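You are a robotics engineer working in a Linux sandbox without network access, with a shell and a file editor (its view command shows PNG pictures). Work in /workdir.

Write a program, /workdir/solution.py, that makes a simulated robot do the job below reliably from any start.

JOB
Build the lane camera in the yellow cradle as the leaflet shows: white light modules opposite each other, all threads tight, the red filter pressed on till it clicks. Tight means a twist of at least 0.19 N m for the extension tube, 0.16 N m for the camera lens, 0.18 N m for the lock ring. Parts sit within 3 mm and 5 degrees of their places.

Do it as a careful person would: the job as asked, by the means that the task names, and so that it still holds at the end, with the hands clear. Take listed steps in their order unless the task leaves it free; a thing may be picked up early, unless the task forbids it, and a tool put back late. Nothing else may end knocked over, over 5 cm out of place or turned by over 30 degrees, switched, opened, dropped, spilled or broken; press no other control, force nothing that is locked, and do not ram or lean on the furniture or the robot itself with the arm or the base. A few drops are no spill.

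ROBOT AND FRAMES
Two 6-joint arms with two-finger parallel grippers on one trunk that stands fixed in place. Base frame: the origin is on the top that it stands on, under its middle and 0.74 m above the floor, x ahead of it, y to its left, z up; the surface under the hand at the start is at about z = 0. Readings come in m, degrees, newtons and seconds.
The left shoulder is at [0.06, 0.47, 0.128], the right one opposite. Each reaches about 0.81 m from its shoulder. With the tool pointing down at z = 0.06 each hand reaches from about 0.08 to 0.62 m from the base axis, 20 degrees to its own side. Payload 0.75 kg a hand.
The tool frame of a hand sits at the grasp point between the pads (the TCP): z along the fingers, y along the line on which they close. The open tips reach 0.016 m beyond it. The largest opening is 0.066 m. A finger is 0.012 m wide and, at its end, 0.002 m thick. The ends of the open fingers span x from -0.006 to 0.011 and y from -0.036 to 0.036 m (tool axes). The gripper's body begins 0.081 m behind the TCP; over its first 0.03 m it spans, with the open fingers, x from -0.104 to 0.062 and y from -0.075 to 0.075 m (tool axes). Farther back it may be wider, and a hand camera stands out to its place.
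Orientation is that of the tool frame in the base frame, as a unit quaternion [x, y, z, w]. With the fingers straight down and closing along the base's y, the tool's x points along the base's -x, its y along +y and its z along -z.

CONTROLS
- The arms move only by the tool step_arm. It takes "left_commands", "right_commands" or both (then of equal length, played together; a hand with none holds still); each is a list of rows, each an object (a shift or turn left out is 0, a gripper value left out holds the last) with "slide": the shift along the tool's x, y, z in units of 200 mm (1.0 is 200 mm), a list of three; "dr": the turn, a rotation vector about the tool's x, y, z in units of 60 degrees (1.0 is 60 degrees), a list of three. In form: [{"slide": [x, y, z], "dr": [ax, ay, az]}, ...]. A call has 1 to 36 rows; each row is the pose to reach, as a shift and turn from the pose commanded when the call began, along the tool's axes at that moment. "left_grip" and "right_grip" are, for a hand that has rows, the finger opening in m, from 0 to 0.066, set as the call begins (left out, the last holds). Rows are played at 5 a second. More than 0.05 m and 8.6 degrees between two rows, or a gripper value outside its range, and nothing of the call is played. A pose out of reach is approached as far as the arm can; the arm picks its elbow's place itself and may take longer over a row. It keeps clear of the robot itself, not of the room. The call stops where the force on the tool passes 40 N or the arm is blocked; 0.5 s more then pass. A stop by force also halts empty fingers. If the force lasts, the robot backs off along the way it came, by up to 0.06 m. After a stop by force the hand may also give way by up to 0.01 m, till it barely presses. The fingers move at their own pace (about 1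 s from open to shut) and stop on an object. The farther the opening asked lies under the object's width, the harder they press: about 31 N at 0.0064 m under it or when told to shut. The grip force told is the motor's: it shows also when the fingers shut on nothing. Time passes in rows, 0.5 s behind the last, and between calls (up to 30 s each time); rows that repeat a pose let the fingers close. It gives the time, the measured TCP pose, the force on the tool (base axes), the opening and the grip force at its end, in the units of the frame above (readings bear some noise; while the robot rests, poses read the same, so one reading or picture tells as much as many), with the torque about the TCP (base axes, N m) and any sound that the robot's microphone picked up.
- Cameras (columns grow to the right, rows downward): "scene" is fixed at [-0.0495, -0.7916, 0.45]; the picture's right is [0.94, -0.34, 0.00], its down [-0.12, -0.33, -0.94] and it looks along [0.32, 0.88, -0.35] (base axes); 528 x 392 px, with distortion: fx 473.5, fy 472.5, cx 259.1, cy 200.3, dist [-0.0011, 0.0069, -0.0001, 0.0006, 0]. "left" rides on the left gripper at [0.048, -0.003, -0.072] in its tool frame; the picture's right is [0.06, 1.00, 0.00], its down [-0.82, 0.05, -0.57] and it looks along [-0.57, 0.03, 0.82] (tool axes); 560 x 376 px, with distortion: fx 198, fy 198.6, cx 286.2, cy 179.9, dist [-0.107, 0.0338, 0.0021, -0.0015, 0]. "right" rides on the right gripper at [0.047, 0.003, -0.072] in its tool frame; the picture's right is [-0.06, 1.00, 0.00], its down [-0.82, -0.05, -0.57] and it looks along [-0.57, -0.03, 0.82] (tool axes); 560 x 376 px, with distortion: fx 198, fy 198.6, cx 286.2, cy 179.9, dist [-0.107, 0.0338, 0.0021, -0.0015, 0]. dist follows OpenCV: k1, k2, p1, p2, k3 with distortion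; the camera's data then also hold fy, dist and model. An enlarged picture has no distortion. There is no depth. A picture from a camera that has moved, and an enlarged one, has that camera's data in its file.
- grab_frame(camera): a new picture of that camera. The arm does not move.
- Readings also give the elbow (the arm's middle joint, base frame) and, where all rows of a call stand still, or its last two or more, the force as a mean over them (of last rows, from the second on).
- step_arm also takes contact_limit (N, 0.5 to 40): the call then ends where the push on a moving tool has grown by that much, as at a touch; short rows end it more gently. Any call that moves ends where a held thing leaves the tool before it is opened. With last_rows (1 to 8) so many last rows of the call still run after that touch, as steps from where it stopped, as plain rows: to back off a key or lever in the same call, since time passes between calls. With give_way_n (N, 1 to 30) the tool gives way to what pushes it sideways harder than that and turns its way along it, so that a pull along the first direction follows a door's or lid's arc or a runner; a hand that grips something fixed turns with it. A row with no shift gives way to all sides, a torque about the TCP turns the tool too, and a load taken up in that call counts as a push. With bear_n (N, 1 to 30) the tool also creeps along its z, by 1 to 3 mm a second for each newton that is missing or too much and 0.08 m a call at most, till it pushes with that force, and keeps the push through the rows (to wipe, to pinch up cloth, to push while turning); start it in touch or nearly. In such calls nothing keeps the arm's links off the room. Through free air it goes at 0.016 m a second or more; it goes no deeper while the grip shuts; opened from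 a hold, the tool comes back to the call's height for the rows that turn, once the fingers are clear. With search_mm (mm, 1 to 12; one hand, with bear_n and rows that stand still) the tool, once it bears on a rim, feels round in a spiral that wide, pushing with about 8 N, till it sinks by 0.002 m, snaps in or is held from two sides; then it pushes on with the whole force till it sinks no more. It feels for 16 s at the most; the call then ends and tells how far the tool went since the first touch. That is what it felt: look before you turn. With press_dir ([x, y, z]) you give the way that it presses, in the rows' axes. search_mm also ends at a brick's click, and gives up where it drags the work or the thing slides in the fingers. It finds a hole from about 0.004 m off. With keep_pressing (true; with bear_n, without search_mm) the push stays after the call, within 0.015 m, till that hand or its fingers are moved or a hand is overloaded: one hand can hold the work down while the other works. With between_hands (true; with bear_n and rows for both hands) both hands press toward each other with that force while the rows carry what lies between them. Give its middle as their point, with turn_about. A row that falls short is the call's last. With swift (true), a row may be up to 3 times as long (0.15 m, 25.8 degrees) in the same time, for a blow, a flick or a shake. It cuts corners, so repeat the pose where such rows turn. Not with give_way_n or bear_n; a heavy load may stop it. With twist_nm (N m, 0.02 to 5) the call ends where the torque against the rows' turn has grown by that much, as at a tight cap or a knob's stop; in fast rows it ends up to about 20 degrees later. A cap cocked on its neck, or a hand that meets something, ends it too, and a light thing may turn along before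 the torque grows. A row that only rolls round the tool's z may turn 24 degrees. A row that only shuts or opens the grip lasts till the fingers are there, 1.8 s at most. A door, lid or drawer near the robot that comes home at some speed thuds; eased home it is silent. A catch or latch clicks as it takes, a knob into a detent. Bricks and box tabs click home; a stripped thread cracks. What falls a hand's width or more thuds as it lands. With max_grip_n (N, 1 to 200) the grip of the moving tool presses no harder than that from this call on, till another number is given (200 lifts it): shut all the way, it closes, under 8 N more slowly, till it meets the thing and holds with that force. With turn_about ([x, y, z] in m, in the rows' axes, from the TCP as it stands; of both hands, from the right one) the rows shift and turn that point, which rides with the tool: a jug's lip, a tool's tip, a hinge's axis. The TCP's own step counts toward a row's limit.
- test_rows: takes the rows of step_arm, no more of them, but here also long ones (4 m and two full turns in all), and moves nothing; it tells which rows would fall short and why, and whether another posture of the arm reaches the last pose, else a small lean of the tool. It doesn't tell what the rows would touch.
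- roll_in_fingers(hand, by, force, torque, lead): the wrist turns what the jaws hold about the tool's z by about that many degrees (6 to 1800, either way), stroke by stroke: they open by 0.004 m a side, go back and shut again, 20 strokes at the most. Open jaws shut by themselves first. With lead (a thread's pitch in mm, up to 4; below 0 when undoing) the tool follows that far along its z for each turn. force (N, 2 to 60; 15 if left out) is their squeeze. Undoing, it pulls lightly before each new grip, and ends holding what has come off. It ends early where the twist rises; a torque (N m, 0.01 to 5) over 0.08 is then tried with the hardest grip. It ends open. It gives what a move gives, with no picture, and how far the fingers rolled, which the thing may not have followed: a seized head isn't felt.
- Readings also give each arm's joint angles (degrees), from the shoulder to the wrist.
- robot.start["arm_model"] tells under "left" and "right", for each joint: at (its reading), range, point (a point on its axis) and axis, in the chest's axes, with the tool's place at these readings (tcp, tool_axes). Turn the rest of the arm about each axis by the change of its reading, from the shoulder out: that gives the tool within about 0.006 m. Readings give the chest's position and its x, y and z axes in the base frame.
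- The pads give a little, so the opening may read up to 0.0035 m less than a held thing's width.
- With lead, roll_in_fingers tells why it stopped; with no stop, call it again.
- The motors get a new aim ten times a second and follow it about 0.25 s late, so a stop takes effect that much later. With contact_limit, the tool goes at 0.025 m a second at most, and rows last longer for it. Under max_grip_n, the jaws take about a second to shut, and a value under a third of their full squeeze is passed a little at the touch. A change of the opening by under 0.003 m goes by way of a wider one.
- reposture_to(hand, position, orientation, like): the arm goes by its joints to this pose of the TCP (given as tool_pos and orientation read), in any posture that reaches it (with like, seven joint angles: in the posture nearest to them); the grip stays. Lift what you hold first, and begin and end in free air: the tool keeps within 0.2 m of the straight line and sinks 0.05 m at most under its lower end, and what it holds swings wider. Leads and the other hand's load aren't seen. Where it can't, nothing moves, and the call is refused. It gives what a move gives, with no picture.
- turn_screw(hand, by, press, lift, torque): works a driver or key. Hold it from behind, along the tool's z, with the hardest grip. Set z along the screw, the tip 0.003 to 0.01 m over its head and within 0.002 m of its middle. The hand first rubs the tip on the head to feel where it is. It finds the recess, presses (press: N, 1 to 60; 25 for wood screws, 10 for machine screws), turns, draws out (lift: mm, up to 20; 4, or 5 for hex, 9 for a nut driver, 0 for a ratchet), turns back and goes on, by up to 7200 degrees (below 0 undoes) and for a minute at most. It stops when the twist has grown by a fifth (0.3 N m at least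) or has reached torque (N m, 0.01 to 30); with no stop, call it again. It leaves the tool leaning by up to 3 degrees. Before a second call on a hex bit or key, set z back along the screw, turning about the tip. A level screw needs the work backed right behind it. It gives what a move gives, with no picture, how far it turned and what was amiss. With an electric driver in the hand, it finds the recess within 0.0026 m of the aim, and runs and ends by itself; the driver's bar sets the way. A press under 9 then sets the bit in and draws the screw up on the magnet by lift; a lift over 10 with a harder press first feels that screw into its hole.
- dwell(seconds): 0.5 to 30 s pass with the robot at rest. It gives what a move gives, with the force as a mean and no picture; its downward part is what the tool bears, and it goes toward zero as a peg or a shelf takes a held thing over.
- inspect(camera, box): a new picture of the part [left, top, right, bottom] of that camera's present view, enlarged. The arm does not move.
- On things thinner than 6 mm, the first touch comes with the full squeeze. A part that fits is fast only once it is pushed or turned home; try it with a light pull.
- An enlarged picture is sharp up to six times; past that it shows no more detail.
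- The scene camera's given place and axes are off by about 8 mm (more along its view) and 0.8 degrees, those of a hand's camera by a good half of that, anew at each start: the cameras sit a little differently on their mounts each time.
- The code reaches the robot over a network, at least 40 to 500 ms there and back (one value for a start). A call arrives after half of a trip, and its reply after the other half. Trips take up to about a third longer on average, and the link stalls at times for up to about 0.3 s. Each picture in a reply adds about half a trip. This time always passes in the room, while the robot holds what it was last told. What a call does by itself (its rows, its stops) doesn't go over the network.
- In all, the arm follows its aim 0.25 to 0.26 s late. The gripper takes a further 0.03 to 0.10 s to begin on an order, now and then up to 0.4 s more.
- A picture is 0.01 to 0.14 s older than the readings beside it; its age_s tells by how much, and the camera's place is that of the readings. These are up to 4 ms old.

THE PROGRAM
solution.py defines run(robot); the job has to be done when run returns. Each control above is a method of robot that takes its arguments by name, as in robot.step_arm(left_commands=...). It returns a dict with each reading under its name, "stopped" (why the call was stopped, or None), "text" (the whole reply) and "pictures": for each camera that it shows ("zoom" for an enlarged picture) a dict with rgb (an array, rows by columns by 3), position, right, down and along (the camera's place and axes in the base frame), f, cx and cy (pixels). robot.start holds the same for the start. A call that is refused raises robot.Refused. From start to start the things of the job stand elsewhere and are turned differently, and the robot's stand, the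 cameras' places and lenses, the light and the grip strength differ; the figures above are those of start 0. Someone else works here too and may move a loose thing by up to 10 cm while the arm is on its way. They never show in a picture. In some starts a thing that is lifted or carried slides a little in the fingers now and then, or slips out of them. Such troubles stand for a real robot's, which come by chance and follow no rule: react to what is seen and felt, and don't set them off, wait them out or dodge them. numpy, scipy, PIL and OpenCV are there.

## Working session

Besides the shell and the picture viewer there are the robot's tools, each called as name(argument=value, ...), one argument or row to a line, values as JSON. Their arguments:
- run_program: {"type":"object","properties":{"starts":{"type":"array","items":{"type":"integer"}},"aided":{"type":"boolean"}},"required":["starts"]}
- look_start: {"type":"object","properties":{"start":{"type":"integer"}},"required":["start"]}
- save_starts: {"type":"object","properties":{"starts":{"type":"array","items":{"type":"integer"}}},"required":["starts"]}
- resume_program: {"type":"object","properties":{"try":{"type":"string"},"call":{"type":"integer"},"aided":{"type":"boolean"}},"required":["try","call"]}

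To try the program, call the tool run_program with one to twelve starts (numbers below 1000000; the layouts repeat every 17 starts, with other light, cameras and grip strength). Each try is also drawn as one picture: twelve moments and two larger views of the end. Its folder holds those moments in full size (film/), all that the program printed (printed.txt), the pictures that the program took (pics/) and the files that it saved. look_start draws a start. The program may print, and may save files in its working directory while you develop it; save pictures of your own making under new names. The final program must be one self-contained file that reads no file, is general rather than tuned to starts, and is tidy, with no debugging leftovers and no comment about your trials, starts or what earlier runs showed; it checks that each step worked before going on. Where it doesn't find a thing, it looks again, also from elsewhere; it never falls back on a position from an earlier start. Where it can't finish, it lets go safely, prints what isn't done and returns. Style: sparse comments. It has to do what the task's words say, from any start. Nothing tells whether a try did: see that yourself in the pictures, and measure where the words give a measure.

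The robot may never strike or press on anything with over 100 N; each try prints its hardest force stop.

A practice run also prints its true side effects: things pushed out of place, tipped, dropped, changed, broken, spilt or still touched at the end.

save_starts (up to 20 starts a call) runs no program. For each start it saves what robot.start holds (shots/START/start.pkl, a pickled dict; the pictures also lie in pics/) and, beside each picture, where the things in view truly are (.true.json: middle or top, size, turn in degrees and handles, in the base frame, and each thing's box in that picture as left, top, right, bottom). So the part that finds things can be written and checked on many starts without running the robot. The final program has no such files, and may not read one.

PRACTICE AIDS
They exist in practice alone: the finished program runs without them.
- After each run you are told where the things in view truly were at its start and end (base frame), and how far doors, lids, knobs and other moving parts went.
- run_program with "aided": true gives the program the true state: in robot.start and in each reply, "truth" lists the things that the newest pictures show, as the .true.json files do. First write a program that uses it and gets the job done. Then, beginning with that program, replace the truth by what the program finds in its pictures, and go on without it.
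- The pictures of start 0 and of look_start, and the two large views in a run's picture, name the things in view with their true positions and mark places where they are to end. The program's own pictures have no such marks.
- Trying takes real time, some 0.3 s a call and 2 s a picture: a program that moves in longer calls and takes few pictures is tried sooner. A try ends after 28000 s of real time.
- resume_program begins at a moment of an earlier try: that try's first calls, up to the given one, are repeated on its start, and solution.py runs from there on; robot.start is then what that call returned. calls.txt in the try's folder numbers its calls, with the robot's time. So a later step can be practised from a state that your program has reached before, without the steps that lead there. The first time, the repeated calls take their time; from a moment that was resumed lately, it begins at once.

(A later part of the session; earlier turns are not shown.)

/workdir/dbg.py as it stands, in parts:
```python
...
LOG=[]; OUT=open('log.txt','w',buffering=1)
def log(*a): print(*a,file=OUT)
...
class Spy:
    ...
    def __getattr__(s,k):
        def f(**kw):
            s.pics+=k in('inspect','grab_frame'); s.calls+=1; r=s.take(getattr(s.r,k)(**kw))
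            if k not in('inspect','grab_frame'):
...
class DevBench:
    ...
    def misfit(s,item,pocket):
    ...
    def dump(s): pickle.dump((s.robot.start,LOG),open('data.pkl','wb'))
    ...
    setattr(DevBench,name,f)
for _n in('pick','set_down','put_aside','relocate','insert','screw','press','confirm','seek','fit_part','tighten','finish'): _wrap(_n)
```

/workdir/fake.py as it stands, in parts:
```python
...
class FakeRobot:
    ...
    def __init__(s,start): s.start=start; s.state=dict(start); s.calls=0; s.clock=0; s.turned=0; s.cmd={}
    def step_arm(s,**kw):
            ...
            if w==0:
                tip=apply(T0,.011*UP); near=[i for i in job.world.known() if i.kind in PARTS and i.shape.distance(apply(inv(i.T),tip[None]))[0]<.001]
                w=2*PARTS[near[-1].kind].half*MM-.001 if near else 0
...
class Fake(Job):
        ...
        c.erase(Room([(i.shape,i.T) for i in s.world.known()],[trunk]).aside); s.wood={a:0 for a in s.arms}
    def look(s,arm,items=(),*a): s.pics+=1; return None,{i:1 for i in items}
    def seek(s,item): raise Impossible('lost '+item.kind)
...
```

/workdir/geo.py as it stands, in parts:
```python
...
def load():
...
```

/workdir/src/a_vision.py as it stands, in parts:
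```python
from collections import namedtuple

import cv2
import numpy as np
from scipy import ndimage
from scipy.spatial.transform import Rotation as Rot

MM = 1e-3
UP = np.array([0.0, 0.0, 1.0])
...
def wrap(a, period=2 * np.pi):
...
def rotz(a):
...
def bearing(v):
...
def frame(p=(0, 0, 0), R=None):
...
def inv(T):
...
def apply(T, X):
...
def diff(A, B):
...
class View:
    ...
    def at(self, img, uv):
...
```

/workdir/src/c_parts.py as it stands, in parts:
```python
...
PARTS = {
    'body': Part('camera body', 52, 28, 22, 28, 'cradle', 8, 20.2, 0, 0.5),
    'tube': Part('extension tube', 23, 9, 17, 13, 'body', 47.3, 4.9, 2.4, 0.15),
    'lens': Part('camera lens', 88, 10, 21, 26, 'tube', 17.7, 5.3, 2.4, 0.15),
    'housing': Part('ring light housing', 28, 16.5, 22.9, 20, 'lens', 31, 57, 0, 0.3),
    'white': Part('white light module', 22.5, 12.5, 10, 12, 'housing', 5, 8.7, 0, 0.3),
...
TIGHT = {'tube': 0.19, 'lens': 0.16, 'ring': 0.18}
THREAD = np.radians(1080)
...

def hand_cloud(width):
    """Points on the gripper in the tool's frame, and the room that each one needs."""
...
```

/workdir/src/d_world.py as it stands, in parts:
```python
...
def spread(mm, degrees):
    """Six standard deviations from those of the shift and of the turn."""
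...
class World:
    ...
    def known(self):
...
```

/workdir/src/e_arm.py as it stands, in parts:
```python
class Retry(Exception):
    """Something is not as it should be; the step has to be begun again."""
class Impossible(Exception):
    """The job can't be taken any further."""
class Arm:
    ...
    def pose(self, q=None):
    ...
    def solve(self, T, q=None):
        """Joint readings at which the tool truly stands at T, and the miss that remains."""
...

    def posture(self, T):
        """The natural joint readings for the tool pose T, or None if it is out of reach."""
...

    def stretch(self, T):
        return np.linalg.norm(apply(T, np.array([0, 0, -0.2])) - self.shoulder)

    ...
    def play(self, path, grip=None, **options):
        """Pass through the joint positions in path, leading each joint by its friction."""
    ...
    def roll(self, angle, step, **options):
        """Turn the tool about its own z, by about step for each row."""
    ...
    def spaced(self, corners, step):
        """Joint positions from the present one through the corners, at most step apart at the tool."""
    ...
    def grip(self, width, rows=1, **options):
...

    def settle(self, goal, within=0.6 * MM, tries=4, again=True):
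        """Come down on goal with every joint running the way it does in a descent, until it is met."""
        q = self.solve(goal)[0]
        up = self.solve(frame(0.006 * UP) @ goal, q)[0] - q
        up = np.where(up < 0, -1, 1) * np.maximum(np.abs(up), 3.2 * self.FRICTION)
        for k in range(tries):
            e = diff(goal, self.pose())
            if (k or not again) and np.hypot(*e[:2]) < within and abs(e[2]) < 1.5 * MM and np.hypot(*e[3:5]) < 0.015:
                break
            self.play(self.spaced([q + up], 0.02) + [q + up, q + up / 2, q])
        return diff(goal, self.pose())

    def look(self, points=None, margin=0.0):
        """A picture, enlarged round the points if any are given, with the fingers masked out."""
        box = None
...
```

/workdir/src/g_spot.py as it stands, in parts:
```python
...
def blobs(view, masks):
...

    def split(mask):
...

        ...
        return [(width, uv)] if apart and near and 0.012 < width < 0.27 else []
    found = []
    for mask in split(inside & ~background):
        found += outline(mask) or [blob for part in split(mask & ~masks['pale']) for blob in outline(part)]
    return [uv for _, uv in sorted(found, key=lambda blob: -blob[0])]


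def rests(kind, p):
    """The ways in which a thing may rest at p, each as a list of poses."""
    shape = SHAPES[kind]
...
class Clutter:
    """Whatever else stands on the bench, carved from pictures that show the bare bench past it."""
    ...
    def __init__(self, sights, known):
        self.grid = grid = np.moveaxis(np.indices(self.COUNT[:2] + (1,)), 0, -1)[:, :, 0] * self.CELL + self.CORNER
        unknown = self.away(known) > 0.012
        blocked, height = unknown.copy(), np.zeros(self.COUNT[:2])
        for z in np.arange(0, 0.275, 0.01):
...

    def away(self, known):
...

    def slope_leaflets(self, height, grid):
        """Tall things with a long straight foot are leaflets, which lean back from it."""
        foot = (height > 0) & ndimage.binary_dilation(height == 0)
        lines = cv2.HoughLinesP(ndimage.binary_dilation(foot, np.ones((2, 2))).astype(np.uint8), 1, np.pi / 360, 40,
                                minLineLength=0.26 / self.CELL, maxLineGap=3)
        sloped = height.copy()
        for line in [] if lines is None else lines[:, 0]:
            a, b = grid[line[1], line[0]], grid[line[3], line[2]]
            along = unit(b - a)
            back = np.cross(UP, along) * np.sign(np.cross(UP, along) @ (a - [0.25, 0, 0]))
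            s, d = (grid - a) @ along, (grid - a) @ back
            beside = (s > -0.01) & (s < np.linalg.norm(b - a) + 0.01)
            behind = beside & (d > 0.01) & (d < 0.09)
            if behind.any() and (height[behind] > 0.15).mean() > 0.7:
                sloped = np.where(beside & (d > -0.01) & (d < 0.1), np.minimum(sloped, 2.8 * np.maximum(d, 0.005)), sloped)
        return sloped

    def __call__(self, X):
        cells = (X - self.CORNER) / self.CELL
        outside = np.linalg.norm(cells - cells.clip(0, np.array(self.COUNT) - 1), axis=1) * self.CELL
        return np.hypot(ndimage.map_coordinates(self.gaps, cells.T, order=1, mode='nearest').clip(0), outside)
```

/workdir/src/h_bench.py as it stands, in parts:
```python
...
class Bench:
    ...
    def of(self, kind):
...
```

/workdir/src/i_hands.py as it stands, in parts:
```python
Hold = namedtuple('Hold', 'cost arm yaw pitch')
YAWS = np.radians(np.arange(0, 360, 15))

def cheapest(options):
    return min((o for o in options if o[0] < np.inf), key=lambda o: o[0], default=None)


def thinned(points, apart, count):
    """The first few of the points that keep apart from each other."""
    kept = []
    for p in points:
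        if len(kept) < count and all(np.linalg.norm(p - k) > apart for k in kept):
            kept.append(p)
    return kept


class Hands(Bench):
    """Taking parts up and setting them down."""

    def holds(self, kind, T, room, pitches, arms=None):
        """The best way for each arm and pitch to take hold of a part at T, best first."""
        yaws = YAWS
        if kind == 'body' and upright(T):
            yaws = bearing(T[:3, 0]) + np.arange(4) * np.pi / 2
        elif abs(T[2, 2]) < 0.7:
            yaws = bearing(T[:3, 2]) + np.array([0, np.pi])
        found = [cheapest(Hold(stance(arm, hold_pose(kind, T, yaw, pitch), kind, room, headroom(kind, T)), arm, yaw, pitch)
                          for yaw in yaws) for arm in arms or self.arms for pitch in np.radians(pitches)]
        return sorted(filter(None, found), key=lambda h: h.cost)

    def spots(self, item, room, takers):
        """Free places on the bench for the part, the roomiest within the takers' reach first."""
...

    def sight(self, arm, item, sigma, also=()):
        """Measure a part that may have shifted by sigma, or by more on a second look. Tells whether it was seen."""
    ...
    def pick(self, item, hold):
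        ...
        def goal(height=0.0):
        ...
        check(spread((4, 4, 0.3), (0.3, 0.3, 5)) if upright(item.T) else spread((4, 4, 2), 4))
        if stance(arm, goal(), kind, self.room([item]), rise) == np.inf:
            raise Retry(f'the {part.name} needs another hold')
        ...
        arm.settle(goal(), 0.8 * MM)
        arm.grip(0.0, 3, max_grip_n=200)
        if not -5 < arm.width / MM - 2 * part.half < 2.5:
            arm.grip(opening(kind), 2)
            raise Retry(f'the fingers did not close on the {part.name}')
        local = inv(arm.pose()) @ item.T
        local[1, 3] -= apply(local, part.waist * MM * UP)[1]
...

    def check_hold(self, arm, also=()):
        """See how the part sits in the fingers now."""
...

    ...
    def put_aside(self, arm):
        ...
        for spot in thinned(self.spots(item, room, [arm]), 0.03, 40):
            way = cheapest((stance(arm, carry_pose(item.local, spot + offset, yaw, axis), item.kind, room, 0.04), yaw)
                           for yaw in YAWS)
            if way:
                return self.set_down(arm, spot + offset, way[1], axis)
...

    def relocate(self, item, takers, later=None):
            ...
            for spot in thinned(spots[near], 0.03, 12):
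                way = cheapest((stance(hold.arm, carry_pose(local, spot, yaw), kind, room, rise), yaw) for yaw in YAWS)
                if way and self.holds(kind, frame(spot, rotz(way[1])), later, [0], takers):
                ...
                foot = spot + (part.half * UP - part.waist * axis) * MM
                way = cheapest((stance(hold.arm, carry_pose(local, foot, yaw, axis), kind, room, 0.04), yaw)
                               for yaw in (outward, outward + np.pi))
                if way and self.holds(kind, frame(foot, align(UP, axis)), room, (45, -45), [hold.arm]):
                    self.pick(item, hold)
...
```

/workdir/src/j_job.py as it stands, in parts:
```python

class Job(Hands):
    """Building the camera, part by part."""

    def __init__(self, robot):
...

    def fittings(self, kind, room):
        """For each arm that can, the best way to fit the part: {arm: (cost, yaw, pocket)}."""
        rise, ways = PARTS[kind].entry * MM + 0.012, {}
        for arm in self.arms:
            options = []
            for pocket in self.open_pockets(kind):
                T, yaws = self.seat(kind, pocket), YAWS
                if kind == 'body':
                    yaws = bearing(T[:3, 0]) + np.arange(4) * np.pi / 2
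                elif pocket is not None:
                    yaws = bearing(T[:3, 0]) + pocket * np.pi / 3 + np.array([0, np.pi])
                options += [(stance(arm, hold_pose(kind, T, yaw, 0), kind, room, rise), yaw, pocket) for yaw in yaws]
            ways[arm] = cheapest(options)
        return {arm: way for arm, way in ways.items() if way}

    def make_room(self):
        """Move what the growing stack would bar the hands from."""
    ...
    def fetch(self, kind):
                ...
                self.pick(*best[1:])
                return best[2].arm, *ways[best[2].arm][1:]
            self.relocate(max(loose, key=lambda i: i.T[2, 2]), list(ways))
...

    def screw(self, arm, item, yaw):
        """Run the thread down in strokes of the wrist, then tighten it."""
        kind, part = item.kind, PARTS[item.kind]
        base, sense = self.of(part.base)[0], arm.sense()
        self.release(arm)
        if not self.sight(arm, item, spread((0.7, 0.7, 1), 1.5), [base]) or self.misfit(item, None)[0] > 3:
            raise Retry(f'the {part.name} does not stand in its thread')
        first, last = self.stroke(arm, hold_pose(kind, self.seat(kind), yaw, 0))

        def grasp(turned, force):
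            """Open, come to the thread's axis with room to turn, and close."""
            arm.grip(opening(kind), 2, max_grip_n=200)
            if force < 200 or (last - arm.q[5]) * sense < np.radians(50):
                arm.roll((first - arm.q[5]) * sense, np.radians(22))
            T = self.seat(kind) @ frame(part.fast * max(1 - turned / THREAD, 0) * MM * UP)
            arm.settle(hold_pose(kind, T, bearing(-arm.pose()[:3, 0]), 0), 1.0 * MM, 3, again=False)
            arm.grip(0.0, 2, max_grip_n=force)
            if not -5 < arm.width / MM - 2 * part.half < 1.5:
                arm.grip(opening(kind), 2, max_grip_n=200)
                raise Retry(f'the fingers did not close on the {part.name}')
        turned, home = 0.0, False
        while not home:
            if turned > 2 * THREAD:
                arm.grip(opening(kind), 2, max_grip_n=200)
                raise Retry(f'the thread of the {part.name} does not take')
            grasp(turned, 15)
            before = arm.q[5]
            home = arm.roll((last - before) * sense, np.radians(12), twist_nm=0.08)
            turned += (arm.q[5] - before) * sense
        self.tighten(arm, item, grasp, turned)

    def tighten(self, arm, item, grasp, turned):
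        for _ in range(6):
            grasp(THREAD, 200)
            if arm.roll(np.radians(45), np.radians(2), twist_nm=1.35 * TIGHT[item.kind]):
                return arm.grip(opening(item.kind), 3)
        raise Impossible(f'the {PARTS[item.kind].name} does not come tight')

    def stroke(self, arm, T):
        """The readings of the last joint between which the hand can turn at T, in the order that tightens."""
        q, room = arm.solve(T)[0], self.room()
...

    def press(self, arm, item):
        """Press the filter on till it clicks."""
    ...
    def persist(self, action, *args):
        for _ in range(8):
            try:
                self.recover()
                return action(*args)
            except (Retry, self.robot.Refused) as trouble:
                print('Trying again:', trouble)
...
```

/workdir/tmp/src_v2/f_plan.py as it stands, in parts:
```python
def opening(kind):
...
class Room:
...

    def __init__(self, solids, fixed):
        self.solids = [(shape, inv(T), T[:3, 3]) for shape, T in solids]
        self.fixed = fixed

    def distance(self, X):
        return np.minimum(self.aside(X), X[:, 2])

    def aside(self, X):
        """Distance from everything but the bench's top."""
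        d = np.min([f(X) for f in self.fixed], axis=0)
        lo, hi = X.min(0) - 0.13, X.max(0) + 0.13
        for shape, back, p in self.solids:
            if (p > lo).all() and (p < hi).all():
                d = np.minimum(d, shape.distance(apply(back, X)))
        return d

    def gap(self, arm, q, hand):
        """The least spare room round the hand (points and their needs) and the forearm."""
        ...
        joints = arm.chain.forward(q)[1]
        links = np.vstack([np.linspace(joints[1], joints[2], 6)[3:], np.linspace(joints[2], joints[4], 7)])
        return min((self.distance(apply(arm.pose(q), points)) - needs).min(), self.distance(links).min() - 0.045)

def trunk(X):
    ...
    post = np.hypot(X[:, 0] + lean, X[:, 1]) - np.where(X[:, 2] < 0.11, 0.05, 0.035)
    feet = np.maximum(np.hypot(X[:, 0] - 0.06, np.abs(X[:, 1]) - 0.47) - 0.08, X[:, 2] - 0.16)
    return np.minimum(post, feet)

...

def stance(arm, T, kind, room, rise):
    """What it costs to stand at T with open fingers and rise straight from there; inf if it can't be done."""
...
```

View /workdir/tmp/a.png

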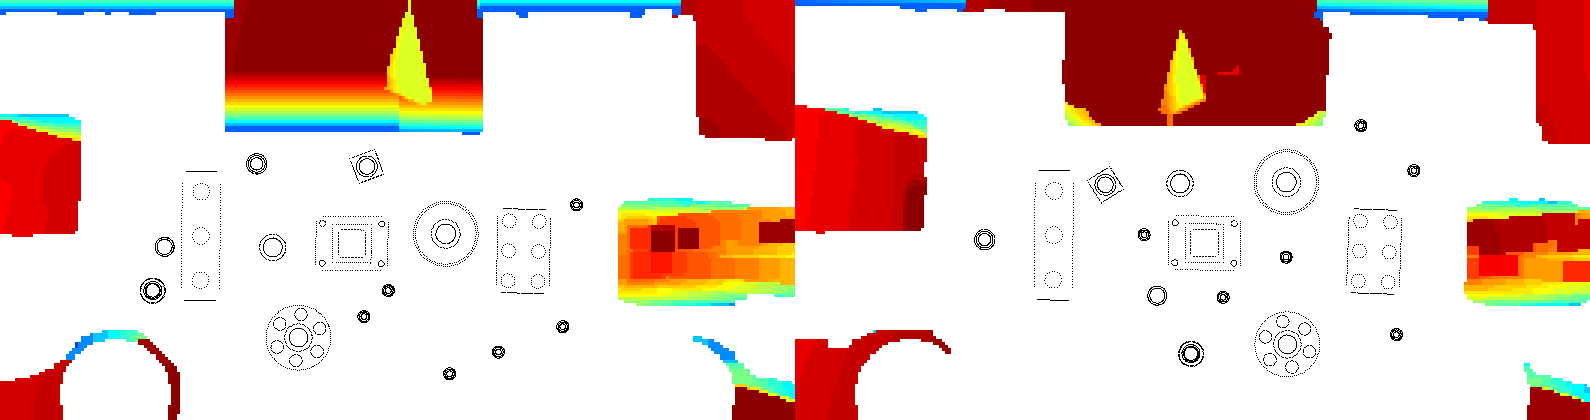

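```bash
cd /workdir && python3 - <<'E'
def sub(f,a,b,n=1):
    s=open(f).read(); assert s.count(a)>=1,(f,a); open(f,'w').write(s.replace(a,b) if n==0 else s.replace(a,b,n))
def between(f,a,b,new):
    s=open(f).read(); i=s.index(a); j=s.index(b,i) if b else len(s); open(f,'w').write(s[:i]+new+s[j:])
between('src/g_spot.py',"    def slope_leaflets(","    def __call__",'''    def slope_leaflets(self, height, grid):
        """Tall things with a long straight foot that faces the robot are leaflets, which lean back from it."""
        foot = grid[1:][(height[1:] > 0) & (height[:-1] == 0) & (grid[1:, :, 0] > 0.35)]
        backs = np.array([rotz(a)[:, 0] for a in np.radians(np.arange(-30, 30.1, 0.5))])
        sloped = height.copy()
        for _ in range(4 if len(foot) else 0):
            offsets = backs @ foot.T
            inliers = np.abs(offsets[:, :, None] - offsets[:, None, :]) < 0.004
            k, i = np.unravel_index(inliers.sum(2).argmax(), offsets.shape)
            line, foot = foot[inliers[k, i]], foot[np.abs(offsets[k] - offsets[k, i]) > 0.01]
            line = line[np.argsort(line[:, 1])]
            for run in np.split(line, np.flatnonzero(np.diff(line[:, 1]) > 0.08) + 1):
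                s, d = (grid - run[0]) @ np.cross(UP, backs[k]), (grid - run.mean(0)) @ backs[k]
                front = (s > -0.03) & (s < np.linalg.norm(run[-1] - run[0]) + 0.03) & (d > -0.01) & (d < 0.1) & (height > 0)
                if len(run) * self.CELL > 0.2 and (height[front] > 0.15).mean() > 0.6:
                    sloped[front] = np.minimum(sloped, 2.8 * np.maximum(d, 0.005))[front]
            if not len(foot):
                break
        return sloped

''')
sub('src/g_spot.py',"unknown = self.away(known) > 0.012\n","unknown = (self.away(known) > 0.012) & (trunk(grid.reshape(-1, 3)).reshape(self.COUNT[:2]) > 0.03)\n")
sub('src/f_plan.py','''    feet = np.maximum(np.hypot(X[:, 0] - 0.06, np.abs(X[:, 1]) - 0.47) - 0.08, X[:, 2] - 0.16)
    return np.minimum(post, feet)''','''    foot = np.hypot(X[:, 0] - 0.06, np.abs(X[:, 1]) - 0.47)
    return np.min([post, np.maximum(foot - 0.08, X[:, 2] - 0.16), np.maximum(foot - 0.105, X[:, 2] - 0.025)], axis=0)''')
sub('src/f_plan.py',"        links = np.vstack([np.linspace(joints[1], joints[2], 6)[3:], np.linspace(joints[2], joints[4], 7)])\n","        links = np.linspace(joints[2], joints[4], 7)[1:]\n")
between('src/j_job.py',"    def screw(","    def press(",'''    def screw(self, arm, item, yaw):
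        """Run the thread down in light strokes of the wrist, and tighten it till it holds the twist twice over."""
        kind, part = item.kind, PARTS[item.kind]
        base, sense = self.of(part.base)[0], arm.sense()
        self.release(arm)
        if not self.sight(arm, item, spread((0.5, 0.5, 1), 0.7), [base]) or self.misfit(item, None)[0] > 3:
            raise Retry(f'the {part.name} does not stand in its thread')
        first, last = self.stroke(arm, hold_pose(kind, self.seat(kind), yaw, 0))
        turned, stops = 0.0, 0
        for _ in range(30):
            if (last - arm.q[5]) * sense < np.radians(40):
                arm.roll((first - arm.q[5]) * sense, np.radians(22))
            T = self.seat(kind) @ frame(part.fast * max(1 - turned / THREAD, 0) * MM * UP)
            arm.settle(hold_pose(kind, T, bearing(-arm.pose()[:3, 0]), 0), 1.2 * MM, 2, again=False)
            self.close_on(arm, kind, 200 if stops else 15)
            before = arm.q[5]
            if stops:
                stopped = arm.roll(np.radians(36), np.radians(2), twist_nm=self.torque(kind))
            else:
                stopped = arm.roll((last - before) * sense, np.radians(12), twist_nm=0.08)
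            arm.grip(opening(kind), 2, max_grip_n=200)
            turned += (arm.q[5] - before) * sense
            stops = stops + 1 if stopped else 0
            if stops == 3:
                return turned
            if turned > 2.5 * THREAD:
                break
        raise Retry(f'the thread of the {part.name} does not take')

    def torque(self, kind):
        return 1.35 * TIGHT[kind]

    def stroke(self, arm, T):
        """The readings of the last joint between which the hand can turn at T, in the order that tightens."""
        q = arm.solve(T)[0]
        room = self.room([i for i in self.world.known() if np.hypot(*(i.p - T[:3, 3])[:2]) < 0.045])
        ends = []
        for way in (-arm.sense(), arm.sense()):
            end = q[5]
            while way * end < np.radians(145) and room.gap(arm, np.r_[q[:5], end + way * 0.15], hand_cloud(0.066)) > 0:
                end += way * 0.15
            ends.append(end)
        if abs(ends[1] - ends[0]) < np.radians(60):
            raise Retry('the hand has no room to turn')
        return ends

''')
sub('src/i_hands.py','''        arm.grip(0.0, 3, max_grip_n=200)
        if not -5 < arm.width / MM - 2 * part.half < 2.5:
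            arm.grip(opening(kind), 2)
            raise Retry(f'the fingers did not close on the {part.name}')
''','''        self.close_on(arm, kind, 200)
''')
sub('src/i_hands.py','''    def check_hold(''','''    def close_on(self, arm, kind, force):
        arm.grip(0.0, 3, max_grip_n=force)
        if not -5 < arm.width / MM - 2 * PARTS[kind].half < 2.5:
            arm.grip(opening(kind), 2, max_grip_n=200)
            raise Retry(f'the fingers did not close on the {PARTS[kind].name}')

    def check_hold(''')
# settle: smaller gain once the first tries have taken out the bulk
between('src/e_arm.py',"    def settle(","    def look(",'''    def settle(self, goal, within=0.6 * MM, tries=4, again=True):
        """Come down on goal with every joint running the way it does in a descent, until it is met."""
        q = self.solve(goal)[0]
        up = self.solve(frame(0.006 * UP) @ goal, q)[0] - q
        up = np.where(up < 0, -1, 1) * np.maximum(np.abs(up), 3.2 * self.FRICTION)
        for k in range(tries):
            e, settled = diff(goal, self.pose()), k or not again
            if settled and np.hypot(*e[:2]) < within and abs(e[2]) < 2 * MM and np.hypot(*e[3:5]) < 0.015:
                break
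            aim = q + 0.35 * (self.q - q) * (settled and np.linalg.norm(e[:3]) < 2 * MM)
            self.play(self.spaced([aim + up], 0.02) + [aim + up, aim + up / 2, aim])
        return diff(goal, self.pose())

''')
sub('src/j_job.py',"        for _ in range(8):\n            try:\n","        for _ in range(8):\n            if max(arm.reply['clock'] for arm in self.arms) > TIME_LIMIT:\n                raise Impossible('it has taken too long')\n            try:\n")
sub('src/j_job.py',"\n\nclass Job(Hands):","\n\nTIME_LIMIT = 3000\n\n\nclass Job(Hands):")
sub('dbg.py',"s.calls+=1; r=","s.calls+=1; assert s.calls<1500 and s.t<globals().get('HARD',2400),'budget'; r=")
sub('dbg.py',"'tighten',","")
E
cat > exp_job.py <<'E'

class Dev(DevBench,Job):
    tq=None
    def press(s,arm,item):
        for f in(4,8,12,16,20,25,30):
            arm.play([arm.q]*10,bear_n=f); s.misfit(item,None); clicked='click' in arm.reply['text']; s.check_hold(arm,[s.of('lens')[0]]); s.misfit(item,None)
            if clicked: break
    def screw(s,arm,item,yaw):
        log('TURNED',np.degrees(super().screw(arm,item,yaw)))
        if item.kind=='ring':
            arm.roll(-np.radians(100),np.radians(20)) if arm.q[5]*arm.sense()>0 else None
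            for tq in(.3,.36,.45,.6):
                s.close_on(arm,'ring',200); hit=arm.roll(np.radians(36),np.radians(2),twist_nm=tq); cr='crack' in arm.reply['text']; arm.grip(opening(item.kind),3)
                if not hit or cr: break
Job=Dev
_run=run
def run(robot):
    try: _run(robot)
    finally: pickle.dump((robot.start,LOG),open('data.pkl','wb')); print('cpu',round(time.process_time()))
E
cat > fixmap.py <<'E'
# bring old height maps in line with the present Clutter rules (for dry runs only)
exec(open('fake.py').read().split("if __name__")[0])
for f in glob.glob('runs/01[567]*/world.pkl'):
    items,h=pickle.load(open(f,'rb')); c=Clutter.__new__(Clutter); grid=np.moveaxis(np.indices(c.COUNT[:2]+(1,)),0,-1)[:,:,0]*c.CELL+c.CORNER
    h=h*(trunk(grid.reshape(-1,3)).reshape(h.shape)>.03); t=time.time(); h=c.slope_leaflets(h,grid); print(f,time.time()-t,h[grid[...,0]<.5].max())
    pickle.dump((items,h),open(f,'wb'))
E
python3 fixmap.py; timeout 250 python3 -m cProfile -o tmp/prof fake.py runs/017_start9 runs/017_start8; python3 -c "
import pstats; pstats.Stats('tmp/prof').sort_stats('cumtime').print_stats(28)" | cut -c1-150 | tail -32
```

```text
runs/015_start0/world.pkl 0.2742462158203125 0.29000000000000004
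runs/016_start3/world.pkl 0.12824201583862305 0.28
runs/015_start6/world.pkl 0.1612389087677002 0.29000000000000004
runs/016_start2/world.pkl 0.13684296607971191 0.28
runs/016_start6/world.pkl 0.10254049301147461 0.25
runs/016_start4/world.pkl 0.11679315567016602 0.28
runs/016_start14/world.pkl 0.15812325477600098 0.28
runs/016_start16/world.pkl 0.11929821968078613 0.28
runs/017_start9/world.pkl 0.10053253173828125 0.28
runs/017_start8/world.pkl 0.1134188175201416 0.28
===== runs/017_start9
 pick white [222. -51.   0.] right 0.7 [60. 30.]
Trying again: the fingers did not close on the white light module
 pick white [222. -51.   0.] right 0.7 [60. 30.]
Trying again: the fingers did not close on the white light module
 pick white [222. -51.   0.] right 0.7 [60. 30.]
Trying again: the fingers did not close on the white light module
 pick white [222. -51.   0.] right 0.7 [60. 30.]
Trying again: the fingers did not close on the white light module
 pick white [222. -51.   0.] right 0.7 [60. 30.]
Trying again: the fingers did not close on the white light module
 pick white [222. -51.   0.] right 0.7 [60. 30.]
Trying again: the fingers did not close on the white light module
 pick white [222. -51.   0.] right 0.7 [60. 30.]
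Trying again: the fingers did not close on the white light module
 pick white [222. -51.   0.] right 0.7 [60. 30.]
Trying again: the fingers did not close on the white light module
FAIL Impossible('repeated tries have failed')
cpu 86 calls 178 clock 367 pics 76
===== runs/017_start8
  down white [130.  90.   0.] [0. 0. 1.]
 pick red [ 376. -298.    0.] right 0.2 [ 30. -15.]
  down red [145. -45.   0.] [0. 0. 1.]
 pick red [233.  15.   1.] right 0.5 [75. 30.]
Trying again: the fingers did not close on the red light module
 pick red [233.  15.   1.] right 0.5 [75. 30.]
Trying again: the fingers did not close on the red light module
 pick red [233.  15.   1.] right 0.5 [75. 30.]
Trying again: the fingers did not close on the red light module
 pick red [233.  15.   1.] right 0.5 [75. 30.]
Trying again: the fingers did not close on the red light module
 pick red [233.  15.   1.] right 0.5 [75. 30.]
Trying again: the fingers did not close on the red light module
 pick red [233.  15.   1.] right 0.5 [75. 30.]
Trying again: the fingers did not close on the red light module
 pick red [233.  15.   1.] right 0.5 [75. 30.]
Trying again: the fingers did not close on the red light module
 pick red [233.  15.   1.] right 0.5 [75. 30.]
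Trying again: the fingers did not close on the red light module
FAIL Impossible('repeated tries have failed')
cpu 130 calls 245 clock 530 pics 120

   ncalls  tottime  percall  cumtime  percall filename:lineno(function)
    395/1    0.010    0.000  217.764  217.764 {built-in method builtins.exec}
        1    0.001    0.001  217.764  217.764 fake.py:1(<module>)
        2    0.000    0.000  213.038  106.519 src_all:1682(build)
       17    0.001    0.000  210.778   12.399 src_all:1671(persist)
       29    0.000    0.000  169.038    5.829 src_all:1650(fit_part)
    11531    0.537    0.000  167.907    0.015 src_all:953(stance)
92307/32725    0.163    0.000  166.018    0.005 {built-in method builtins.min}
  554/501    0.002    0.000  158.089    0.316 src_all:1312(cheapest)
3779/3524    0.043    0.000  158.074    0.045 src_all:1313(<genexpr>)
       29    0.002    0.000  153.278    5.285 src_all:1517(fetch)
       96    0.007    0.000  143.970    1.500 src_all:1328(holds)
    11015    0.177    0.000  143.907    0.013 src_all:1335(<genexpr>)
       18    0.004    0.000  118.719    6.595 src_all:1429(relocate)
    40914    5.177    0.000   94.277    0.002 src_all:880(aside)
    40874    0.319    0.000   93.411    0.002 src_all:877(distance)
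    13724    0.126    0.000   91.786    0.007 src_all:965(<genexpr>)
    17091    3.509    0.000   76.249    0.004 src_all:382(inverse)
    15941    0.450    0.000   73.361    0.005 src_all:889(gap)
    14081    0.286    0.000   69.727    0.005 src_all:681(solve)
   212009   19.656    0.000   61.232    0.000 src_all:179(distance)
   117913   17.010    0.000   43.539    0.000 src_all:369(forward)
        2    0.001    0.001   41.738   20.869 src_all:1504(make_room)
    10695    0.344    0.000   40.469    0.004 src_all:914(raised)
    64003    1.318    0.000   36.600    0.001 src_all:378(jacobian)
     3690    0.244    0.000   34.311    0.009 src_all:713(posture)
       56    0.001    0.000   31.619    0.565 fake.py:48(travel)
       56    0.003    0.000   31.618    0.565 src_all:1187(travel)
    67867    1.303    0.000   31.197    0.000 src_all:64(diff)
```

```bash
cd /workdir && cat > ed.py <<'E'
import os; os.chdir('/workdir')
def sub(f,a,b,n=1):
    s=open(f).read(); assert s.count(a)>=1,(f,a); open(f,'w').write(s.replace(a,b) if n==0 else s.replace(a,b,n))
def between(f,a,b,new):
    s=open(f).read(); i=s.index(a); j=s.index(b,i) if b else len(s); open(f,'w').write(s[:i]+new+s[j:])
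E
python3 - <<'E'
exec(open('ed.py').read())
between('src/f_plan.py',"    def __init__(self, solids, fixed):","    def gap(",'''    def __init__(self, solids, fixed):
        self.solids, self.fixed = [(shape, inv(T)) for shape, T in solids], fixed
        self.middles = np.reshape([apply(T, shape.middle) for shape, T in solids], (-1, 3))
        self.radii = np.array([shape.radius for shape, _ in solids])

    def distance(self, X):
        return np.minimum(self.aside(X), X[:, 2])

    def aside(self, X):
        """Distance from everything but the bench's top."""
        d = cdist(self.middles, X) - self.radii[:, None]
        for k in np.flatnonzero(d.min(1) < 0.03):
            shape, back = self.solids[k]
            d[k] = shape.distance(apply(back, X))
        return np.vstack([d] + [f(X) for f in self.fixed]).min(0)

''')
between('src/f_plan.py',"def stance(",None,'''def cheapest(options):
    return min((o for o in options if o[0] < np.inf), key=lambda o: o[0], default=None)


def stance(arm, poses, kind, room, rise):
    """The cost and key of the best of the poses {key: T} to stand at with open fingers and rise from, or None."""
    points, needs = hand_cloud(opening(kind))
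    upper, options = points[:, 2] < 0.008, []
    for key, T in poses.items():
        stretch = max(arm.stretch(T), arm.stretch(frame(rise * UP) @ T))
        if stretch < 0.602:
            options.append((0.15 * arm.guess(T)[5] ** 2 + 3 * (1 + T[2, 2]) + np.exp((stretch - 0.595) / 0.012), key))
    best = None
    for cost, key in sorted(options, key=lambda o: o[0]):
        if best and cost > best[0] - 0.1:
            break
        X = apply(poses[key], points)
        gaps = room.distance(X) - needs
        if gaps.min() < -MM or gaps[upper].min() < 0:
            continue
        over = room.distance(np.vstack([X[upper] + k * rise * UP for k in (0.5, 1)])) - np.tile(needs[upper], 2)
        gap = min(gaps[upper].min(), over.min())
        cost += 3 * np.exp(-gap / 0.006)
        q = arm.posture(poses[key]) if gap > 0 and not (best and cost > best[0]) else None
        if q is not None and room.gap(arm, q, (points, needs)) >= -MM:
            best = cheapest([(cost + 2 * q[3] ** 2, key)] + [best] * bool(best))
    return best
''')
sub('src/a_vision.py',"from scipy.spatial.transform","from scipy.spatial.distance import cdist\nfrom scipy.spatial.transform")
sub('src/a_vision.py',"from collections import namedtuple\n","from collections import namedtuple\nfrom functools import lru_cache\n")
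sub('src/c_parts.py',"def hand_cloud(width):","@lru_cache\ndef hand_cloud(width):")
between('src/e_arm.py',"    def posture(","    def stretch(",'''    def guess(self, T):
        """The starting posture, swung and rolled towards the tool pose T."""
        def bearings(pose):
            wrist = apply(pose, np.array([0, 0, -0.2])) - self.shoulder
            return np.array([np.arctan2(wrist[1], wrist[0]), np.arctan2(-pose[0, 1], pose[1, 1])])
        swing, yaw = wrap(bearings(T) - bearings(self.chain.tool))
        q = self.chain.at.copy()
        q[0] += swing * np.sign(self.chain.axis[0, 2])
        q[5] = wrap(q[5] + (yaw - swing) * np.sign(self.chain.axis[5, 2]))
        return q

    def posture(self, T):
        """The natural joint readings for the tool pose T, or None if it is out of reach."""
        if self.stretch(T) > 0.62:
            return None
        q, miss = self.solve(T, self.guess(T))
        room = np.minimum(q - self.chain.range[:, 0], self.chain.range[:, 1] - q)
        return q if miss < 1e-4 and room.min() > np.radians(5) and q[4] > np.radians(12) else None

''')
f='src/i_hands.py'
between(f,"def cheapest(","def thinned(","")
between(f,"        found = [cheapest(Hold(","    def spots(",'''        found = []
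        for arm in arms or self.arms:
            for pitch in np.radians(pitches):
                way = stance(arm, {yaw: hold_pose(kind, T, yaw, pitch) for yaw in yaws}, kind, room, headroom(kind, T))
                found += [Hold(way[0], arm, way[1], pitch)] if way else []
        return sorted(found, key=lambda h: h.cost)

''')
sub(f,"if stance(arm, goal(), kind, self.room([item]), rise) == np.inf:","if not stance(arm, {0: goal()}, kind, self.room([item]), rise):")
sub(f,'''            way = cheapest((stance(arm, carry_pose(item.local, spot + offset, yaw, axis), item.kind, room, 0.04), yaw)
                           for yaw in YAWS)
''','''            way = stance(arm, {yaw: carry_pose(item.local, spot + offset, yaw, axis) for yaw in YAWS}, item.kind, room, 0.04)
''')
sub(f,"way = cheapest((stance(hold.arm, carry_pose(local, spot, yaw), kind, room, rise), yaw) for yaw in YAWS)","way = stance(hold.arm, {yaw: carry_pose(local, spot, yaw) for yaw in YAWS}, kind, room, rise)")
sub(f,'''                way = cheapest((stance(hold.arm, carry_pose(local, foot, yaw, axis), kind, room, 0.04), yaw)
                               for yaw in (outward, outward + np.pi))
''','''                poses = {yaw: carry_pose(local, foot, yaw, axis) for yaw in (outward, outward + np.pi)}
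                way = stance(hold.arm, poses, kind, room, 0.04)
''')
between('src/j_job.py',"    def fittings(","    def make_room(",'''    def fittings(self, kind, room):
        """For each arm that can, the best way to fit the part: {arm: (cost, (yaw, pocket))}."""
        poses = {}
        for pocket in self.open_pockets(kind):
            T, yaws = self.seat(kind, pocket), YAWS
            if kind == 'body':
                yaws = bearing(T[:3, 0]) + np.arange(4) * np.pi / 2
            elif pocket is not None:
                yaws = bearing(T[:3, 0]) + pocket * np.pi / 3 + np.array([0, np.pi])
            poses.update({(yaw, pocket): hold_pose(kind, T, yaw, 0) for yaw in yaws})
        ways = {arm: stance(arm, poses, kind, room, PARTS[kind].entry * MM + 0.012) for arm in self.arms}
        return {arm: way for arm, way in ways.items() if way}

''')
sub('src/j_job.py',"*ways[best[2].arm][1:]","*ways[best[2].arm][1]")
sub('fake.py',"tip=apply(T0,.011*UP)","tip=apply(T0,.008*UP)"); sub('fake.py',"tip[None]))[0]<.001]","tip[None]))[0]<.003]")
E
(timeout 500 python3 fake.py runs/017_start9 runs/017_start8 runs/016_start2 runs/016_start4 runs/015_start0 > tmp/f1 2>&1 & timeout 500 python3 fake.py runs/016_start14 runs/016_start16 runs/016_start6 > tmp/f2 2>&1; wait); cat tmp/f1 tmp/f2
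```

```text
===== runs/017_start9
 pick white [222. -51.   0.] right 0.7 [60. 30.]
Trying again: the fingers did not close on the white light module
 pick white [222. -51.   0.] right 0.7 [60. 30.]
Trying again: the fingers did not close on the white light module
 pick white [222. -51.   0.] right 0.7 [60. 30.]
Trying again: the fingers did not close on the white light module
 pick white [222. -51.   0.] right 0.7 [60. 30.]
Trying again: the fingers did not close on the white light module
 pick white [222. -51.   0.] right 0.7 [60. 30.]
Trying again: the fingers did not close on the white light module
 pick white [222. -51.   0.] right 0.7 [60. 30.]
Trying again: the fingers did not close on the white light module
 pick white [222. -51.   0.] right 0.7 [60. 30.]
Trying again: the fingers did not close on the white light module
 pick white [222. -51.   0.] right 0.7 [60. 30.]
Trying again: the fingers did not close on the white light module
FAIL Impossible('repeated tries have failed')
cpu 20 calls 178 clock 367 pics 76
===== runs/017_start8
  down white [130.  90.   0.] [0. 0. 1.]
 pick red [ 376. -298.    0.] right 0.2 [ 30. -15.]
  down red [145. -45.   0.] [0. 0. 1.]
 pick red [233.  15.   1.] right 0.5 [75. 30.]
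Trying again: the fingers did not close on the red light module
 pick red [233.  15.   1.] right 0.5 [75. 30.]
Trying again: the fingers did not close on the red light module
 pick red [233.  15.   1.] right 0.5 [75. 30.]
Trying again: the fingers did not close on the red light module
 pick red [233.  15.   1.] right 0.5 [75. 30.]
Trying again: the fingers did not close on the red light module
 pick red [233.  15.   1.] right 0.5 [75. 30.]
Trying again: the fingers did not close on the red light module
 pick red [233.  15.   1.] right 0.5 [75. 30.]
Trying again: the fingers did not close on the red light module
 pick red [233.  15.   1.] right 0.5 [75. 30.]
Trying again: the fingers did not close on the red light module
 pick red [233.  15.   1.] right 0.5 [75. 30.]
Trying again: the fingers did not close on the red light module
FAIL Impossible('repeated tries have failed')
cpu 34 calls 245 clock 530 pics 120
===== runs/016_start2
 pick white [ 573. -167.   -0.] right 0.2 [30. 15.]
  down white [160. -30.   0.] [0. 0. 1.]
  down white [160. -30.   0.] [0. 0. 1.]
  down red [160. -45.   0.] [0. 0. 1.]
  down red [160. -45.   0.] [0. 0. 1.]
  down red [160. -45.   0.] [0. 0. 1.]
 pick red [ 56. -70.   0.] right 0.5 [90. 30.]
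Trying again: the fingers did not close on the red light module
 pick red [ 56. -70.   0.] right 0.5 [90. 30.]
Trying again: the fingers did not close on the red light module
 pick red [ 56. -70.   0.] right 0.5 [90. 30.]
Trying again: the fingers did not close on the red light module
 pick red [ 56. -70.   0.] right 0.5 [90. 30.]
Trying again: the fingers did not close on the red light module
 pick red [ 56. -70.   0.] right 0.5 [90. 30.]
Trying again: the fingers did not close on the red light module
 pick red [ 56. -70.   0.] right 0.5 [90. 30.]
Trying again: the fingers did not close on the red light module
 pick red [ 56. -70.   0.] right 0.5 [90. 30.]
Trying again: the fingers did not close on the red light module
 pick red [ 56. -70.   0.] right 0.5 [90. 30.]
Trying again: the fingers did not close on the red light module
FAIL Impossible('repeated tries have failed')
cpu 34 calls 300 clock 658 pics 151
===== runs/016_start4
 pick white [423. 140.   0.] left 3.1 [75.  0.]
 pick white [387.  63.   0.] left 2.9 [210.  30.]
Trying again: the fingers did not close on the white light module
 pick white [387.  63.   0.] left 2.9 [210.  30.]
Trying again: the fingers did not close on the white light module
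 pick white [387.  63.   0.] left 2.9 [210.  30.]
Trying again: the fingers did not close on the white light module
 pick white [387.  63.   0.] left 2.9 [210.  30.]
Trying again: the fingers did not close on the white light module
 pick white [387.  63.   0.] left 2.9 [210.  30.]
Trying again: the fingers did not close on the white light module
 pick white [387.  63.   0.] left 2.9 [210.  30.]
Trying again: the fingers did not close on the white light module
 pick white [387.  63.   0.] left 2.9 [210.  30.]
Trying again: the fingers did not close on the white light module
 pick white [387.  63.   0.] left 2.9 [210.  30.]
Trying again: the fingers did not close on the white light module
FAIL Impossible('repeated tries have failed')
cpu 20 calls 177 clock 368 pics 76
===== runs/015_start0
  down tube [ 103. -287.   17.] [-0. -1.  0.]
  down tube [ 103. -287.   17.] [-0. -1.  0.]
  down tube [ 103. -287.   17.] [-0. -1.  0.]
  down tube [ 103. -287.   17.] [-0. -1.  0.]
Trying again: the extension tube is still out of reach
  down tube [ 103. -287.   17.] [-0. -1.  0.]
  down tube [ 103. -287.   17.] [-0. -1.  0.]
  down tube [ 103. -287.   17.] [-0. -1.  0.]
  down tube [ 103. -287.   17.] [-0. -1.  0.]
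Trying again: the extension tube is still out of reach
  down tube [ 103. -287.   17.] [-0. -1.  0.]
  down tube [ 103. -287.   17.] [-0. -1.  0.]
  down tube [ 103. -287.   17.] [-0. -1.  0.]
  down tube [ 103. -287.   17.] [-0. -1.  0.]
Trying again: the extension tube is still out of reach
  down tube [ 103. -287.   17.] [-0. -1.  0.]
  down tube [ 103. -287.   17.] [-0. -1.  0.]
  down tube [ 103. -287.   17.] [-0. -1.  0.]
  down tube [ 103. -287.   17.] [-0. -1.  0.]
Trying again: the extension tube is still out of reach
  down tube [ 103. -287.   17.] [-0. -1.  0.]
  down tube [ 103. -287.   17.] [-0. -1.  0.]
  down tube [ 103. -287.   17.] [-0. -1.  0.]
  down tube [ 103. -287.   17.] [-0. -1.  0.]
Trying again: the extension tube is still out of reach
  down tube [ 103. -287.   17.] [-0. -1.  0.]
  down tube [ 103. -287.   17.] [-0. -1.  0.]
  down tube [ 103. -287.   17.] [-0. -1.  0.]
  down tube [ 103. -287.   17.] [-0. -1.  0.]
Trying again: the extension tube is still out of reach
  down tube [ 103. -287.   17.] [-0. -1.  0.]
  down tube [ 103. -287.   17.] [-0. -1.  0.]
  down tube [ 103. -287.   17.] [-0. -1.  0.]
  down tube [ 103. -287.   17.] [-0. -1.  0.]
Trying again: the extension tube is still out of reach
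  down tube [ 103. -287.   17.] [-0. -1.  0.]
  down tube [ 103. -287.   17.] [-0. -1.  0.]
  down tube [ 103. -287.   17.] [-0. -1.  0.]
  down tube [ 103. -287.   17.] [-0. -1.  0.]
Trying again: the extension tube is still out of reach
FAIL Impossible('repeated tries have failed')
cpu 34 calls 401 clock 669 pics 234
===== runs/016_start14
FAIL Impossible('there is no room to stand the camera lens up')
cpu 7 calls 55 clock 123 pics 21
===== runs/016_start16
 pick body [137. -57.  13.] right 9.8 [95. 45.]
  down body [100. 135.   0.] [0. 0. 1.]
 pick lens [414. 315.  19.] left 1.5 [188. -20.]
  down lens [151.  80.  21.] [-0.  1.  0.]
  down lens [151.  65.  21.] [-0.  1.  0.]
  down lens [151.  65.  21.] [-0.  1.  0.]
  down lens [151.  65.  21.] [-0.  1.  0.]
Trying again: the camera lens is still out of reach
  down lens [151.  65.  21.] [-0.  1.  0.]
  down lens [151.  65.  21.] [-0.  1.  0.]
  down lens [151.  65.  21.] [-0.  1.  0.]
  down lens [151.  65.  21.] [-0.  1.  0.]
Trying again: the camera lens is still out of reach
  down lens [151.  65.  21.] [-0.  1.  0.]
  down lens [151.  65.  21.] [-0.  1.  0.]
  down lens [151.  65.  21.] [-0.  1.  0.]
  down lens [151.  65.  21.] [-0.  1.  0.]
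Trying again: the camera lens is still out of reach
  down lens [151.  65.  21.] [-0.  1.  0.]
  down lens [151.  65.  21.] [-0.  1.  0.]
  down lens [151.  65.  21.] [-0.  1.  0.]
  down lens [151.  65.  21.] [-0.  1.  0.]
Trying again: the camera lens is still out of reach
  down lens [151.  65.  21.] [-0.  1.  0.]
  down lens [151.  65.  21.] [-0.  1.  0.]
  down lens [151.  65.  21.] [-0.  1.  0.]
  down lens [151.  65.  21.] [-0.  1.  0.]
Trying again: the camera lens is still out of reach
  down lens [151.  65.  21.] [-0.  1.  0.]
  down lens [151.  65.  21.] [-0.  1.  0.]
  down lens [151.  65.  21.] [-0.  1.  0.]
  down lens [151.  65.  21.] [-0.  1.  0.]
Trying again: the camera lens is still out of reach
  down lens [151.  65.  21.] [-0.  1.  0.]
  down lens [151.  65.  21.] [-0.  1.  0.]
  down lens [151.  65.  21.] [-0.  1.  0.]
  down lens [151.  65.  21.] [-0.  1.  0.]
Trying again: the camera lens is still out of reach
  down lens [151.  65.  21.] [-0.  1.  0.]
  down lens [151.  65.  21.] [-0.  1.  0.]
  down lens [151.  65.  21.] [-0.  1.  0.]
  down lens [151.  65.  21.] [-0.  1.  0.]
Trying again: the camera lens is still out of reach
FAIL Impossible('repeated tries have failed')
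cpu 30 calls 454 clock 799 pics 252
===== runs/016_start6
 pick red [ 190. -125.    0.] right 0.2 [ 90. -15.]
  down red [145. 105.   0.] [0. 0. 1.]
 pick red [270. 379.   0.] left 0.9 [330.  30.]
Trying again: the fingers did not close on the red light module
 pick red [270. 379.   0.] left 0.9 [330.  30.]
Trying again: the fingers did not close on the red light module
 pick red [270. 379.   0.] left 0.9 [330.  30.]
Trying again: the fingers did not close on the red light module
 pick red [270. 379.   0.] left 0.9 [330.  30.]
Trying again: the fingers did not close on the red light module
 pick red [270. 379.   0.] left 0.9 [330.  30.]
Trying again: the fingers did not close on the red light module
 pick red [270. 379.   0.] left 0.9 [330.  30.]
Trying again: the fingers did not close on the red light module
 pick red [270. 379.   0.] left 0.9 [330.  30.]
Trying again: the fingers did not close on the red light module
 pick red [270. 379.   0.] left 0.9 [330.  30.]
Trying again: the fingers did not close on the red light module
FAIL Impossible('repeated tries have failed')
cpu 26 calls 230 clock 492 pics 113
```

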